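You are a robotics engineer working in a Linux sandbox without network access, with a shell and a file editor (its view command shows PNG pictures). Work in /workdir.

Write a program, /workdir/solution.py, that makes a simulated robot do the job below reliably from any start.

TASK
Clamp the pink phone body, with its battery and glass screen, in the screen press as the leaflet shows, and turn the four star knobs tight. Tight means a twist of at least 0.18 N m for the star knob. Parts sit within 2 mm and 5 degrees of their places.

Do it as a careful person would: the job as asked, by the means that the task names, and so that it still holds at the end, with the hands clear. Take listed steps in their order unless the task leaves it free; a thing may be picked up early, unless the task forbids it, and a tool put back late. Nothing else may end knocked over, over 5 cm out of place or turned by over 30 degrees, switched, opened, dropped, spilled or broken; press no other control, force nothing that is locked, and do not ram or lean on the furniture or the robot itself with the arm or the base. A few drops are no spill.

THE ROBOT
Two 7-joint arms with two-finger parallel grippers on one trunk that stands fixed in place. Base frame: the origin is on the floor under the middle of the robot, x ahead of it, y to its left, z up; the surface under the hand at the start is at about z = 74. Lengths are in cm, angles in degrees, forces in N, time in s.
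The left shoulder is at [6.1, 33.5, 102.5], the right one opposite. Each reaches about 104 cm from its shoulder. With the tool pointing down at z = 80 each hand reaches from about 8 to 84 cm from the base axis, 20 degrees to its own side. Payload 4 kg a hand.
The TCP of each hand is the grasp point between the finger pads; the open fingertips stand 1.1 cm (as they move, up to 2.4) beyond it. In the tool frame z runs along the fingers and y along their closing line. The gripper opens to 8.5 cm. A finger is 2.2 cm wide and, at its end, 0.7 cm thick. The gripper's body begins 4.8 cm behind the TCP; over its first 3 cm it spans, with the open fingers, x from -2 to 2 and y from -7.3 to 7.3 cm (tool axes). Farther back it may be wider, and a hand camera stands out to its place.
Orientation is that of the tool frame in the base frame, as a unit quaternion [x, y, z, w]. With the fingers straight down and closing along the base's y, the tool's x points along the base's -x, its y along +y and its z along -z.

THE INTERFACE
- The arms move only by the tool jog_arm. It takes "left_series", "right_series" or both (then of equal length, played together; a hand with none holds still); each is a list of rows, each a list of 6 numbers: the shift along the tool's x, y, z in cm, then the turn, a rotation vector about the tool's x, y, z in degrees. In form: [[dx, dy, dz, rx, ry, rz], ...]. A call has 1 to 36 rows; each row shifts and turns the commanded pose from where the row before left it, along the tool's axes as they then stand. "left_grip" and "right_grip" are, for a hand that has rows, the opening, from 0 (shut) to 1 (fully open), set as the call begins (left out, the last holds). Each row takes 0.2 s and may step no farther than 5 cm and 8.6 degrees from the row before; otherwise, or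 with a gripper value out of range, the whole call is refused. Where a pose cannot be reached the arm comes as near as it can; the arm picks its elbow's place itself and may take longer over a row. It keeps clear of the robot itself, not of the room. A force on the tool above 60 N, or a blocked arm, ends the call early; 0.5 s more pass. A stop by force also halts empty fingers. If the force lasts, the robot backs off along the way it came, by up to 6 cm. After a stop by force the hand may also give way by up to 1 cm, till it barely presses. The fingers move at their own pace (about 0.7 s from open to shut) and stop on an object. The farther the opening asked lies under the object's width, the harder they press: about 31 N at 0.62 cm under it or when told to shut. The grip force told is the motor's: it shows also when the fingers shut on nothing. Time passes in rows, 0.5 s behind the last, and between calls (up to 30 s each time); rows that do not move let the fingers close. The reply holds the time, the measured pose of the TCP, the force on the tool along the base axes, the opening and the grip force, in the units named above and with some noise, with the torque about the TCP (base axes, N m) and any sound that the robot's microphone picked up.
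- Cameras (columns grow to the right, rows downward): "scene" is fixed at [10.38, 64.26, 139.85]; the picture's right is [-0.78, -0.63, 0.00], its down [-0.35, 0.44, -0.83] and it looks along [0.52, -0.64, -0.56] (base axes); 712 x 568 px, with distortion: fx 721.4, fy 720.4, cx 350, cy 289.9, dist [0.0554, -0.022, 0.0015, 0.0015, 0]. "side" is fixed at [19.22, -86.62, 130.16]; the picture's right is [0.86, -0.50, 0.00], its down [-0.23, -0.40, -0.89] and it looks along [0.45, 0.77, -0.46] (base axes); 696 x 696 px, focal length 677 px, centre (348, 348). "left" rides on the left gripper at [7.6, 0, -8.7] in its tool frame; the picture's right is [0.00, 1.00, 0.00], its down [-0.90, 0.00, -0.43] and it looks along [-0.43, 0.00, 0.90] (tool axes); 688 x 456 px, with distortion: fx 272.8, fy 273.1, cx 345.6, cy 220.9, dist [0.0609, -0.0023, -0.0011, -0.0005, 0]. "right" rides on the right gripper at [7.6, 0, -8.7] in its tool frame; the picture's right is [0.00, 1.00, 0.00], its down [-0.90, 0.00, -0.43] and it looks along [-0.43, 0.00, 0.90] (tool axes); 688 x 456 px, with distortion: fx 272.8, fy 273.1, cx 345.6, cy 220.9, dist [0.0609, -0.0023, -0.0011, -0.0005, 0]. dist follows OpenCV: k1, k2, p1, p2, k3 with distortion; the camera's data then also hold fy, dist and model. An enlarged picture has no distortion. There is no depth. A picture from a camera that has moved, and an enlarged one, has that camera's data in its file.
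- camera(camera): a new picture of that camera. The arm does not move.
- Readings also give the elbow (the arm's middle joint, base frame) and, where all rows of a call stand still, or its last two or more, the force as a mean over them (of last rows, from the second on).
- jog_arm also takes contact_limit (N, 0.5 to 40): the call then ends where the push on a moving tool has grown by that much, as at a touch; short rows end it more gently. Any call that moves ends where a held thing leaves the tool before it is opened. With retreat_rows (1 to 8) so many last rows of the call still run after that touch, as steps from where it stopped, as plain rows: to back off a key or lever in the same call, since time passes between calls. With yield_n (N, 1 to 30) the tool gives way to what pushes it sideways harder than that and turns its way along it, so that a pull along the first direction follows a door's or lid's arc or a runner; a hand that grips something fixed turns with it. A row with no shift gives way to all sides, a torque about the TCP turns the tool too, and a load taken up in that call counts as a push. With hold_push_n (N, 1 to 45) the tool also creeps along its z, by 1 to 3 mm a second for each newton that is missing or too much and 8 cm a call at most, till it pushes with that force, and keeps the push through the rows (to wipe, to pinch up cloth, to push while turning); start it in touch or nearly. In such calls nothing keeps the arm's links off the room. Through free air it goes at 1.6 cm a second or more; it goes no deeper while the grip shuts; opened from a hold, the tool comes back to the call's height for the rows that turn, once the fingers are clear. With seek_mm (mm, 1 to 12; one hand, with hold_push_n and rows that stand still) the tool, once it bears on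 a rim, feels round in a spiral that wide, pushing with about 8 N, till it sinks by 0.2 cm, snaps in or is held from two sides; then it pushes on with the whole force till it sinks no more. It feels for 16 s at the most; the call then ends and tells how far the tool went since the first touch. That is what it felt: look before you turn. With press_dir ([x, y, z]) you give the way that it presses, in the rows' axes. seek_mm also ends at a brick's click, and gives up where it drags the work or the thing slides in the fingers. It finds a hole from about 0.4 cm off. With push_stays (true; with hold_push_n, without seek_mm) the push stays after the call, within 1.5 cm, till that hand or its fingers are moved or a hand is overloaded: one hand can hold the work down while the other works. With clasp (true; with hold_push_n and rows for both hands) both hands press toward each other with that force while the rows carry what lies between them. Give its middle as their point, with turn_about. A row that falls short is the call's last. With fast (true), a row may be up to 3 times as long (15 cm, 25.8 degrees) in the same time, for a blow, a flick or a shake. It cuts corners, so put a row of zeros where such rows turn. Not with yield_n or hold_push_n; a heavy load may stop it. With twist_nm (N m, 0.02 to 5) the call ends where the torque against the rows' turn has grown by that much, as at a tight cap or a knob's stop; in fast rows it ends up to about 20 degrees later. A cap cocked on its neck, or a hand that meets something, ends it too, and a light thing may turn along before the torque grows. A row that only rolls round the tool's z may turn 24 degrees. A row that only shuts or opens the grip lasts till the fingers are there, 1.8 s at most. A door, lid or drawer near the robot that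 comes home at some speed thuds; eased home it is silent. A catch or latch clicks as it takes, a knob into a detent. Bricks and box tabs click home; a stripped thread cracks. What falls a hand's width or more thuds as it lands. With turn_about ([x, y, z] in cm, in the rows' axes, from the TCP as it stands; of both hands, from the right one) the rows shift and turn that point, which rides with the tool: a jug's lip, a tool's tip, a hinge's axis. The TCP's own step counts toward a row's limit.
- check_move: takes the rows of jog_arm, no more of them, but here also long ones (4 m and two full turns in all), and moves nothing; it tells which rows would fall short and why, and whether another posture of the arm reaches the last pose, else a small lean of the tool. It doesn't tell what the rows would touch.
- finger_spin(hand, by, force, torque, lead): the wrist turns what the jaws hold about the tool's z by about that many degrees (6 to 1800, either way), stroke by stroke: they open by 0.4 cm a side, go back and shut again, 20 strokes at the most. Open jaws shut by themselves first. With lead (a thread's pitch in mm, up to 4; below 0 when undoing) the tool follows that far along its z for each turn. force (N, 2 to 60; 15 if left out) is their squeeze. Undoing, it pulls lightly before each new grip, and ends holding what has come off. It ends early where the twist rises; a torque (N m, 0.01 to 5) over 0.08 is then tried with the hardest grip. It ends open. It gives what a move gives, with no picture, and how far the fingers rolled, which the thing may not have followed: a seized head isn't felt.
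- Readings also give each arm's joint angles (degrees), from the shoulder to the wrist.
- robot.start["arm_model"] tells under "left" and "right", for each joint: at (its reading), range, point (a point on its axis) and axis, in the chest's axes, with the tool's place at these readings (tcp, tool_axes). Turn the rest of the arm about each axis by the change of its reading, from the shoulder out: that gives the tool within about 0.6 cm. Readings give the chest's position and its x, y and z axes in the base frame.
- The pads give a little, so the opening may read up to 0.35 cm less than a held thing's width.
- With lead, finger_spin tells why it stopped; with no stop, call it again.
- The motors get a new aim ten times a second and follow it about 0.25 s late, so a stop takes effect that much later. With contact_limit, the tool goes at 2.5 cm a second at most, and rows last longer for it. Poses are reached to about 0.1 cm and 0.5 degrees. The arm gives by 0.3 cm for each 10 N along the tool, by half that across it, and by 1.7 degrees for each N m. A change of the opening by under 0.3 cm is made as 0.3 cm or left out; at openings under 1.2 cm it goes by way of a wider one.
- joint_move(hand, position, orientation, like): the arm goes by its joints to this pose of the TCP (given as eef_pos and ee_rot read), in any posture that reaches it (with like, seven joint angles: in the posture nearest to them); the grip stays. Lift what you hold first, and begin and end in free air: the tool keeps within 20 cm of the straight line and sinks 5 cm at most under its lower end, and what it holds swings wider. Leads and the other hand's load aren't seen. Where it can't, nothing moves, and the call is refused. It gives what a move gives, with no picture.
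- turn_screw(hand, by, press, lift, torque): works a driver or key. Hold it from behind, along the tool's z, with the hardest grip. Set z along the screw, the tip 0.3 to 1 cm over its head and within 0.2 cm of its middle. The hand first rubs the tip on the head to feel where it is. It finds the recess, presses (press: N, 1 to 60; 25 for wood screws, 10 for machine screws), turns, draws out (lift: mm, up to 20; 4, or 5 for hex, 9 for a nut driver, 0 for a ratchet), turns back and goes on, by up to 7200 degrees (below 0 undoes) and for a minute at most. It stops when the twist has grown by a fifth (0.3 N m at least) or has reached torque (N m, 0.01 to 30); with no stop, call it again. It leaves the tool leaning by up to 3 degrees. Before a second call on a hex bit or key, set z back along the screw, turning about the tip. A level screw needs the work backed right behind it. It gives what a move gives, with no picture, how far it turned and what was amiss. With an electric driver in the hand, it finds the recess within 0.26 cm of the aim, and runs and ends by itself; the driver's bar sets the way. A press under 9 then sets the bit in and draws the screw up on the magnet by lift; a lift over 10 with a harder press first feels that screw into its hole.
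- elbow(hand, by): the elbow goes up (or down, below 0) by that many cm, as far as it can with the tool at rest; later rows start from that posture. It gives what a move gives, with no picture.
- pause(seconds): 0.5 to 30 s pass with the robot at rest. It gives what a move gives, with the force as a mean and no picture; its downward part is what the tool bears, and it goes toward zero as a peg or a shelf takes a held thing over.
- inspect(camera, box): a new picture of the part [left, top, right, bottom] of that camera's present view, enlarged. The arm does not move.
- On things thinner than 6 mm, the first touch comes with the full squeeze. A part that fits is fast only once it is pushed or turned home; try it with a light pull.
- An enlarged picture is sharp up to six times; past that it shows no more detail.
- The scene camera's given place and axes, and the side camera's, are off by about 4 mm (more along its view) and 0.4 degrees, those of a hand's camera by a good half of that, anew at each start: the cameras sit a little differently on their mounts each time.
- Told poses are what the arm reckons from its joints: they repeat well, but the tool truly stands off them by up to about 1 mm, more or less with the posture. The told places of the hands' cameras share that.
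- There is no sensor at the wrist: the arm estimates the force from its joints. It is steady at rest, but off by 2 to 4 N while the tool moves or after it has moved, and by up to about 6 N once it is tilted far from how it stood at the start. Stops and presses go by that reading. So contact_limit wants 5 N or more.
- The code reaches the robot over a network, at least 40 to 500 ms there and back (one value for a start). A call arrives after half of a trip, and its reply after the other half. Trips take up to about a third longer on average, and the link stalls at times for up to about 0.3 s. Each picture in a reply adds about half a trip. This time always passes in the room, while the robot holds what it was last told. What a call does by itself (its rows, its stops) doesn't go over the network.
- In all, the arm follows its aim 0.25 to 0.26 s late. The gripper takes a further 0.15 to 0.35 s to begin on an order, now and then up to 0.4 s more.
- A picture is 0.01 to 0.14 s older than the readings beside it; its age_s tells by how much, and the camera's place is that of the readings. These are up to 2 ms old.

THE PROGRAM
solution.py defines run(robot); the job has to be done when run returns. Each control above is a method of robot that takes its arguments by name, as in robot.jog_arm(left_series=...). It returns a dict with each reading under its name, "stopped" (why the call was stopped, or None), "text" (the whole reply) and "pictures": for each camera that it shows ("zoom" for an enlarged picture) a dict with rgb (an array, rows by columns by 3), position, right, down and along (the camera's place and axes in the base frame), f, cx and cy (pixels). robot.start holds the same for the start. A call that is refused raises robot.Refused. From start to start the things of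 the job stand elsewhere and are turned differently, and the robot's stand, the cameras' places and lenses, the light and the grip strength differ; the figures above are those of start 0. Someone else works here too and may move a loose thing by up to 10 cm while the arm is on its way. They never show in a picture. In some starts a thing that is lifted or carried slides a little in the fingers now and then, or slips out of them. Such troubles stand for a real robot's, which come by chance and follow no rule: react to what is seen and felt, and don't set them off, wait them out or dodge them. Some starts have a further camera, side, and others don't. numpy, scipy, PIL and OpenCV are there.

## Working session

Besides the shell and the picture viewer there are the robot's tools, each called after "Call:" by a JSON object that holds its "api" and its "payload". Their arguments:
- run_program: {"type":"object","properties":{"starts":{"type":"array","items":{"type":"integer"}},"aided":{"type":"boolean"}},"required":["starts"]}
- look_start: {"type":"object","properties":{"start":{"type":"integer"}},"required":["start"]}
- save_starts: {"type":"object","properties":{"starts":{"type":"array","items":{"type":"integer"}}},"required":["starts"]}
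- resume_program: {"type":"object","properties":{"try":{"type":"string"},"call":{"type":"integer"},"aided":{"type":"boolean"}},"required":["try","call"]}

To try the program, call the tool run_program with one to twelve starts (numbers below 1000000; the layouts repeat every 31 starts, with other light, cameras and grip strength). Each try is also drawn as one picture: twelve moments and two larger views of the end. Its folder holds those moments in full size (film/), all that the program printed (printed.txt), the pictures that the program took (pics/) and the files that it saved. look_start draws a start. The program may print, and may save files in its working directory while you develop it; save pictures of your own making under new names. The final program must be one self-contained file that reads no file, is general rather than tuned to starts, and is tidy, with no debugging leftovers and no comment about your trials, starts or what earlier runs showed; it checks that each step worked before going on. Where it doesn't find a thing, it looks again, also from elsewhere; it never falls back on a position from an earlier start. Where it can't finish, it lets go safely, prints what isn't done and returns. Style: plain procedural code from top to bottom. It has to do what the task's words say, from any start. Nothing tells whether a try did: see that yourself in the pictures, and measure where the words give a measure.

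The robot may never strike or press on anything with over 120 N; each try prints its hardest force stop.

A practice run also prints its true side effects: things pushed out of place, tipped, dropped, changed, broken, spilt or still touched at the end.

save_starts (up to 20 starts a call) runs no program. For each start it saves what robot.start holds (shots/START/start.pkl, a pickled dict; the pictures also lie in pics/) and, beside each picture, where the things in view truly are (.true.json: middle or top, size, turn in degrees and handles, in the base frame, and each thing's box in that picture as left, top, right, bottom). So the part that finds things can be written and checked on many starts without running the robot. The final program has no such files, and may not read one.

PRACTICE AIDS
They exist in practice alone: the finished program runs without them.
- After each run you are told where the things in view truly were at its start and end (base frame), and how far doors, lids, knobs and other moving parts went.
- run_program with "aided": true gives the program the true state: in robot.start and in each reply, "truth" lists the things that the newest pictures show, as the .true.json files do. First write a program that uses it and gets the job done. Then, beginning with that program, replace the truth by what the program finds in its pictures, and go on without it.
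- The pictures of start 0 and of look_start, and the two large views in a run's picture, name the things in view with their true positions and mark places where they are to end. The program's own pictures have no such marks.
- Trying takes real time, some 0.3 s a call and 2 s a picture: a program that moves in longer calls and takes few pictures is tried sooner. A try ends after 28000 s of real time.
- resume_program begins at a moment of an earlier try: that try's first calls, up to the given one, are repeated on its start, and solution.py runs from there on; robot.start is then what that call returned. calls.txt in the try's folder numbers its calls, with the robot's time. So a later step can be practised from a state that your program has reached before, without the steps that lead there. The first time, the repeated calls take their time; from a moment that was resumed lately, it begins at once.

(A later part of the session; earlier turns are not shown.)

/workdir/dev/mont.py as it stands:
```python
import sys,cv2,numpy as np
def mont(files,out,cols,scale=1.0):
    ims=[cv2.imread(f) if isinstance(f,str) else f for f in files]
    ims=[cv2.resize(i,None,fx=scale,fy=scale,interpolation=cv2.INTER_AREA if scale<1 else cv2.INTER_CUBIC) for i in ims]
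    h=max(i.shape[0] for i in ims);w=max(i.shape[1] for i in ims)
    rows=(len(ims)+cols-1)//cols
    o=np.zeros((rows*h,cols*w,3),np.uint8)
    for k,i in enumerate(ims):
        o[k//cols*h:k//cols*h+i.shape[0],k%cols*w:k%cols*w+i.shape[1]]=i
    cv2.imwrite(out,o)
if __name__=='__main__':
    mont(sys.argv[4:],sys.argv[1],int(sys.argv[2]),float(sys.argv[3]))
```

Call:
{"api": "run_program", "payload": {"starts": [7,8,1,11], "aided": true}}

```text
start 7: the program ran to its end; ended at 2963 s after 1627 calls; force stops 0; side effects: none; picture: runs/020_start7/film.png
truly, at the start (base frame, cm): corner guide middle [49.4, 6.7, 75.2], turned 17.0 degrees; corner guide middle [79.7, -23.4, 75.2], turned -118.0 degrees; corner guide middle [41.0, -2.6, 75.2], turned 8.0 degrees; corner guide middle [36.4, -10.3, 75.2], turned -135.0 degrees; pink phone body middle [49.8, 36.0, 75.3], turned 29.0 degrees; slim battery middle [54.3, 28.1, 75.2], turned 29.0 degrees; glass screen middle [69.3, 35.7, 75.1], turned 3.0 degrees; foam pad middle [69.9, 26.7, 75.3], turned 3.0 degrees; pressure plate middle [58.9, -7.5, 74.5], turned 162.0 degrees; cross bar middle [69.5, -15.6, 74.5], turned 85.0 degrees; cross bar middle [72.8, 4.5, 74.5], turned -2.0 degrees; star knob middle [43.4, 8.6, 75.0], turned 154.0 degrees; star knob middle [73.2, -9.2, 75.0], turned -84.0 degrees; star knob middle [61.9, -24.0, 75.0], turned -78.0 degrees; star knob middle [53.0, -19.1, 75.0], turned -125.0 degrees; parts rest middle [52.0, 32.0, 74.5], turned -61.0 degrees
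truly, at the end (base frame, cm): corner guide middle [63.2, 4.0, 76.6], turned -90.0 degrees; corner guide middle [57.8, 15.9, 76.6], turned 90.0 degrees; corner guide middle [63.2, 15.9, 76.6], turned 91.0 degrees; corner guide middle [57.8, 4.0, 76.6], turned -180.0 degrees; pink phone body middle [60.5, 9.9, 75.9], turned -90.0 degrees; slim battery middle [60.6, 11.0, 76.1], turned -90.0 degrees; glass screen middle [60.6, 9.9, 76.4], turned -90.0 degrees; foam pad middle [60.5, 10.0, 76.9], turned -90.0 degrees; pressure plate middle [60.5, 9.9, 77.7], turned 90.0 degrees; cross bar middle [60.5, 6.3, 78.7], turned 90.0 degrees; cross bar middle [60.5, 13.6, 78.7], turned 90.0 degrees; star knob middle [65.3, 6.4, 80.2], turned -28.0 degrees; star knob middle [65.3, 13.6, 80.2], turned -80.0 degrees; star knob middle [55.7, 6.3, 80.2], turned -143.0 degrees; star knob middle [55.7, 13.5, 80.2], turned 100.0 degrees; purple cell middle [52.4, -44.5, 77.6], turned -90.0 degrees
Done: the phone is clamped and the four star knobs are tight.
drop:gui asid drop:gui agai asid drop:gui asid drop:gui asid drop:bod asid asid drop:foa asid drop:bar drop:bar asid asid drop:kno drop:kno asid nopl agai asid drop:kno asid asid roun roun roun end cpu 430 real 3790

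start 8: the program ran to its end; ended at 2720 s after 1577 calls; force stops 0; side effects: none; picture: runs/020_start8/film.png
truly, at the start (base frame, cm): corner guide middle [48.6, -2.2, 75.2], turned 162.0 degrees; corner guide middle [53.2, -40.6, 75.2], turned -118.0 degrees; corner guide middle [81.0, -36.5, 75.2], turned -17.0 degrees; corner guide middle [73.3, -44.7, 75.2], turned 115.0 degrees; pink phone body middle [49.0, 25.2, 75.3], turned 8.0 degrees; slim battery middle [50.2, 16.3, 75.2], turned 8.0 degrees; glass screen middle [68.5, 25.8, 75.1], turned -25.0 degrees; foam pad middle [64.7, 17.6, 75.3], turned -25.0 degrees; pressure plate middle [54.5, -29.4, 74.5], turned 124.0 degrees; cross bar middle [70.5, 0.2, 74.5], turned 2.0 degrees; cross bar middle [68.8, -23.7, 74.5], turned -103.0 degrees; star knob middle [74.3, -13.4, 75.0], turned 20.0 degrees; star knob middle [38.5, -18.8, 75.0], turned 5.0 degrees; star knob middle [44.3, -9.3, 75.0], turned -135.0 degrees; star knob middle [65.2, -29.7, 75.0], turned -132.0 degrees; parts rest middle [49.6, 20.8, 74.5], turned -82.0 degrees
truly, at the end (base frame, cm): corner guide middle [57.9, 1.0, 76.6], turned 180.0 degrees; corner guide middle [63.2, 1.0, 76.6], turned 0.0 degrees; corner guide middle [63.2, -10.9, 76.6], turned -90.0 degrees; corner guide middle [57.8, -10.9, 76.6], turned -90.0 degrees; pink phone body middle [60.6, -5.0, 75.9], turned -90.0 degrees; slim battery middle [60.6, -3.8, 76.1], turned -90.0 degrees; glass screen middle [60.5, -5.0, 76.4], turned -90.0 degrees; foam pad middle [60.5, -4.9, 76.9], turned -90.0 degrees; pressure plate middle [60.5, -4.9, 77.7], turned -90.0 degrees; cross bar middle [60.4, -1.3, 78.7], turned 90.0 degrees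; cross bar middle [60.5, -8.6, 78.7], turned -90.0 degrees; star knob middle [65.3, -8.6, 80.2], turned 137.0 degrees; star knob middle [55.7, -1.3, 80.2], turned -98.0 degrees; star knob middle [65.3, -1.4, 80.2], turned 144.0 degrees; star knob middle [55.7, -8.5, 80.2], turned 74.0 degrees; purple cell middle [52.4, -51.5, 77.6], turned -90.0 degrees
Done: the phone is clamped and the four star knobs are tight.
drop:gui asid drop:gui asid drop:gui asid drop:gui asid asid drop:foa asid drop:bar agai drop:bar asid agai drop:kno asid asid drop:kno asid asid drop:kno asid asid drop:kno asid asid roun roun roun end cpu 393 real 3513

start 1: the program ran to its end; ended at 2860 s after 1688 calls; force stops 0; side effects: none; picture: runs/020_start1/film.png
truly, at the start (base frame, cm): corner guide middle [53.7, -10.8, 75.2], turned 179.0 degrees; corner guide middle [45.3, -12.1, 75.2], turned -110.0 degrees; corner guide middle [55.6, -16.6, 75.2], turned -104.0 degrees; corner guide middle [70.1, -28.5, 75.2], turned -87.0 degrees; pink phone body middle [50.8, 22.3, 75.3], turned 1.0 degrees; slim battery middle [51.0, 13.3, 75.2], turned 1.0 degrees; glass screen middle [71.1, 23.0, 75.1], turned 19.0 degrees; foam pad middle [74.1, 14.5, 75.3], turned 19.0 degrees; pressure plate middle [46.4, -39.2, 74.5], turned 137.0 degrees; cross bar middle [75.5, -20.4, 74.5], turned -100.0 degrees; cross bar middle [60.2, -24.6, 74.5], turned 44.0 degrees; star knob middle [68.0, -39.8, 75.0], turned 141.0 degrees; star knob middle [51.9, -0.2, 75.0], turned -50.0 degrees; star knob middle [83.2, -26.3, 75.0], turned -123.0 degrees; star knob middle [93.6, -32.6, 75.0], turned -26.0 degrees; parts rest middle [50.9, 17.8, 74.5], turned -89.0 degrees
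truly, at the end (base frame, cm): corner guide middle [62.8, -10.9, 76.6], turned -180.0 degrees; corner guide middle [62.8, 1.0, 76.6], turned -180.0 degrees; corner guide middle [68.2, -10.9, 76.6], turned -91.0 degrees; corner guide middle [68.2, 1.0, 76.6], turned 0.0 degrees; pink phone body middle [65.5, -5.0, 75.9], turned -90.0 degrees; slim battery middle [65.5, -3.8, 76.0], turned -90.0 degrees; glass screen middle [65.5, -4.9, 76.4], turned -90.0 degrees; foam pad middle [65.6, -4.9, 76.8], turned 90.0 degrees; pressure plate middle [65.6, -4.9, 77.7], turned -90.0 degrees; cross bar middle [65.6, -1.3, 78.7], turned -90.0 degrees; cross bar middle [65.5, -8.6, 78.7], turned 90.0 degrees; star knob middle [9.2, 16.5, 5.8], turned 26.0 degrees; star knob middle [60.7, -8.6, 80.7], turned 143.0 degrees; star knob middle [60.7, -1.4, 80.7], turned 105.0 degrees; star knob middle [70.3, -8.6, 80.7], turned -102.0 degrees; yellow lead middle [45.8, 44.0, 74.2]
Not finished: the fingers cannot get at the star knob. Still to do: star knob, tightening the star knobs.
drop:gui drop:gui asid asid drop:gui asid asid drop:pla asid asid retr retr slid retr slid retr slid drop:bar asid asid drop:kno asid asid drop:kno drop:kno asid asid nopl nopl nopl end cpu 678 real 3495

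start 11: the program ran to its end; ended at 1976 s after 1065 calls; force stops 0; side effects: none; picture: runs/020_start11/film.png
truly, at the start (base frame, cm): corner guide middle [49.1, 11.0, 75.2], turned -141.0 degrees; corner guide middle [77.2, -4.7, 75.2], turned -116.0 degrees; corner guide middle [76.3, -15.5, 75.2], turned -71.0 degrees; corner guide middle [53.3, -0.1, 75.2], turned 12.0 degrees; pink phone body middle [55.5, 36.0, 75.3], turned 10.0 degrees; slim battery middle [57.0, 27.1, 75.2], turned 10.0 degrees; glass screen middle [71.5, 30.7, 75.1], turned 21.0 degrees; foam pad middle [74.7, 22.3, 75.3], turned 21.0 degrees; pressure plate middle [40.9, -23.5, 74.5], turned 14.0 degrees; cross bar middle [55.0, 9.5, 74.5], turned 176.0 degrees; cross bar middle [62.6, -19.7, 74.5], turned -52.0 degrees; star knob middle [76.8, 6.0, 75.0], turned -109.0 degrees; star knob middle [40.1, 0.7, 75.0], turned -5.0 degrees; star knob middle [45.4, -7.1, 75.0], turned -59.0 degrees; star knob middle [75.6, -20.3, 75.0], turned 79.0 degrees; parts rest middle [56.3, 31.5, 74.5], turned -80.0 degrees
truly, at the end (base frame, cm): corner guide middle [62.8, -1.0, 76.6], turned 180.0 degrees; corner guide middle [62.8, 10.9, 76.6], turned 179.0 degrees; corner guide middle [68.2, -1.0, 76.6], turned -90.0 degrees; corner guide middle [68.2, 10.9, 76.6], turned 90.0 degrees; pink phone body middle [65.6, 4.9, 75.9], turned -90.0 degrees; slim battery middle [65.6, 6.1, 76.1], turned -90.0 degrees; glass screen middle [65.5, 4.9, 76.4], turned -90.0 degrees; foam pad middle [65.5, 5.0, 76.8], turned -90.0 degrees; pressure plate middle [65.5, 4.9, 77.6], turned -90.0 degrees; cross bar middle [65.6, 8.6, 78.6], turned -90.0 degrees; cross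 bar middle [65.6, 1.3, 78.6], turned 90.0 degrees; star knob middle [73.4, 8.3, 75.0], turned -74.0 degrees; star knob middle [60.7, 1.4, 80.7], turned -91.0 degrees; star knob middle [70.3, 8.6, 80.7], turned 96.0 degrees; star knob middle [60.7, 8.6, 80.7], turned -147.0 degrees; purple cell middle [57.4, -45.5, 77.6], turned -90.0 degrees
Not finished: the fingers cannot get at the star knob. Still to do: star knob, tightening the star knobs.
drop:gui asid asid drop:gui asid drop:gui asid drop:bar drop:bar drop:kno asid asid drop:kno asid asid drop:kno nopl asid drop:kno nopl nopl nopl end cpu 338 real 2232
```

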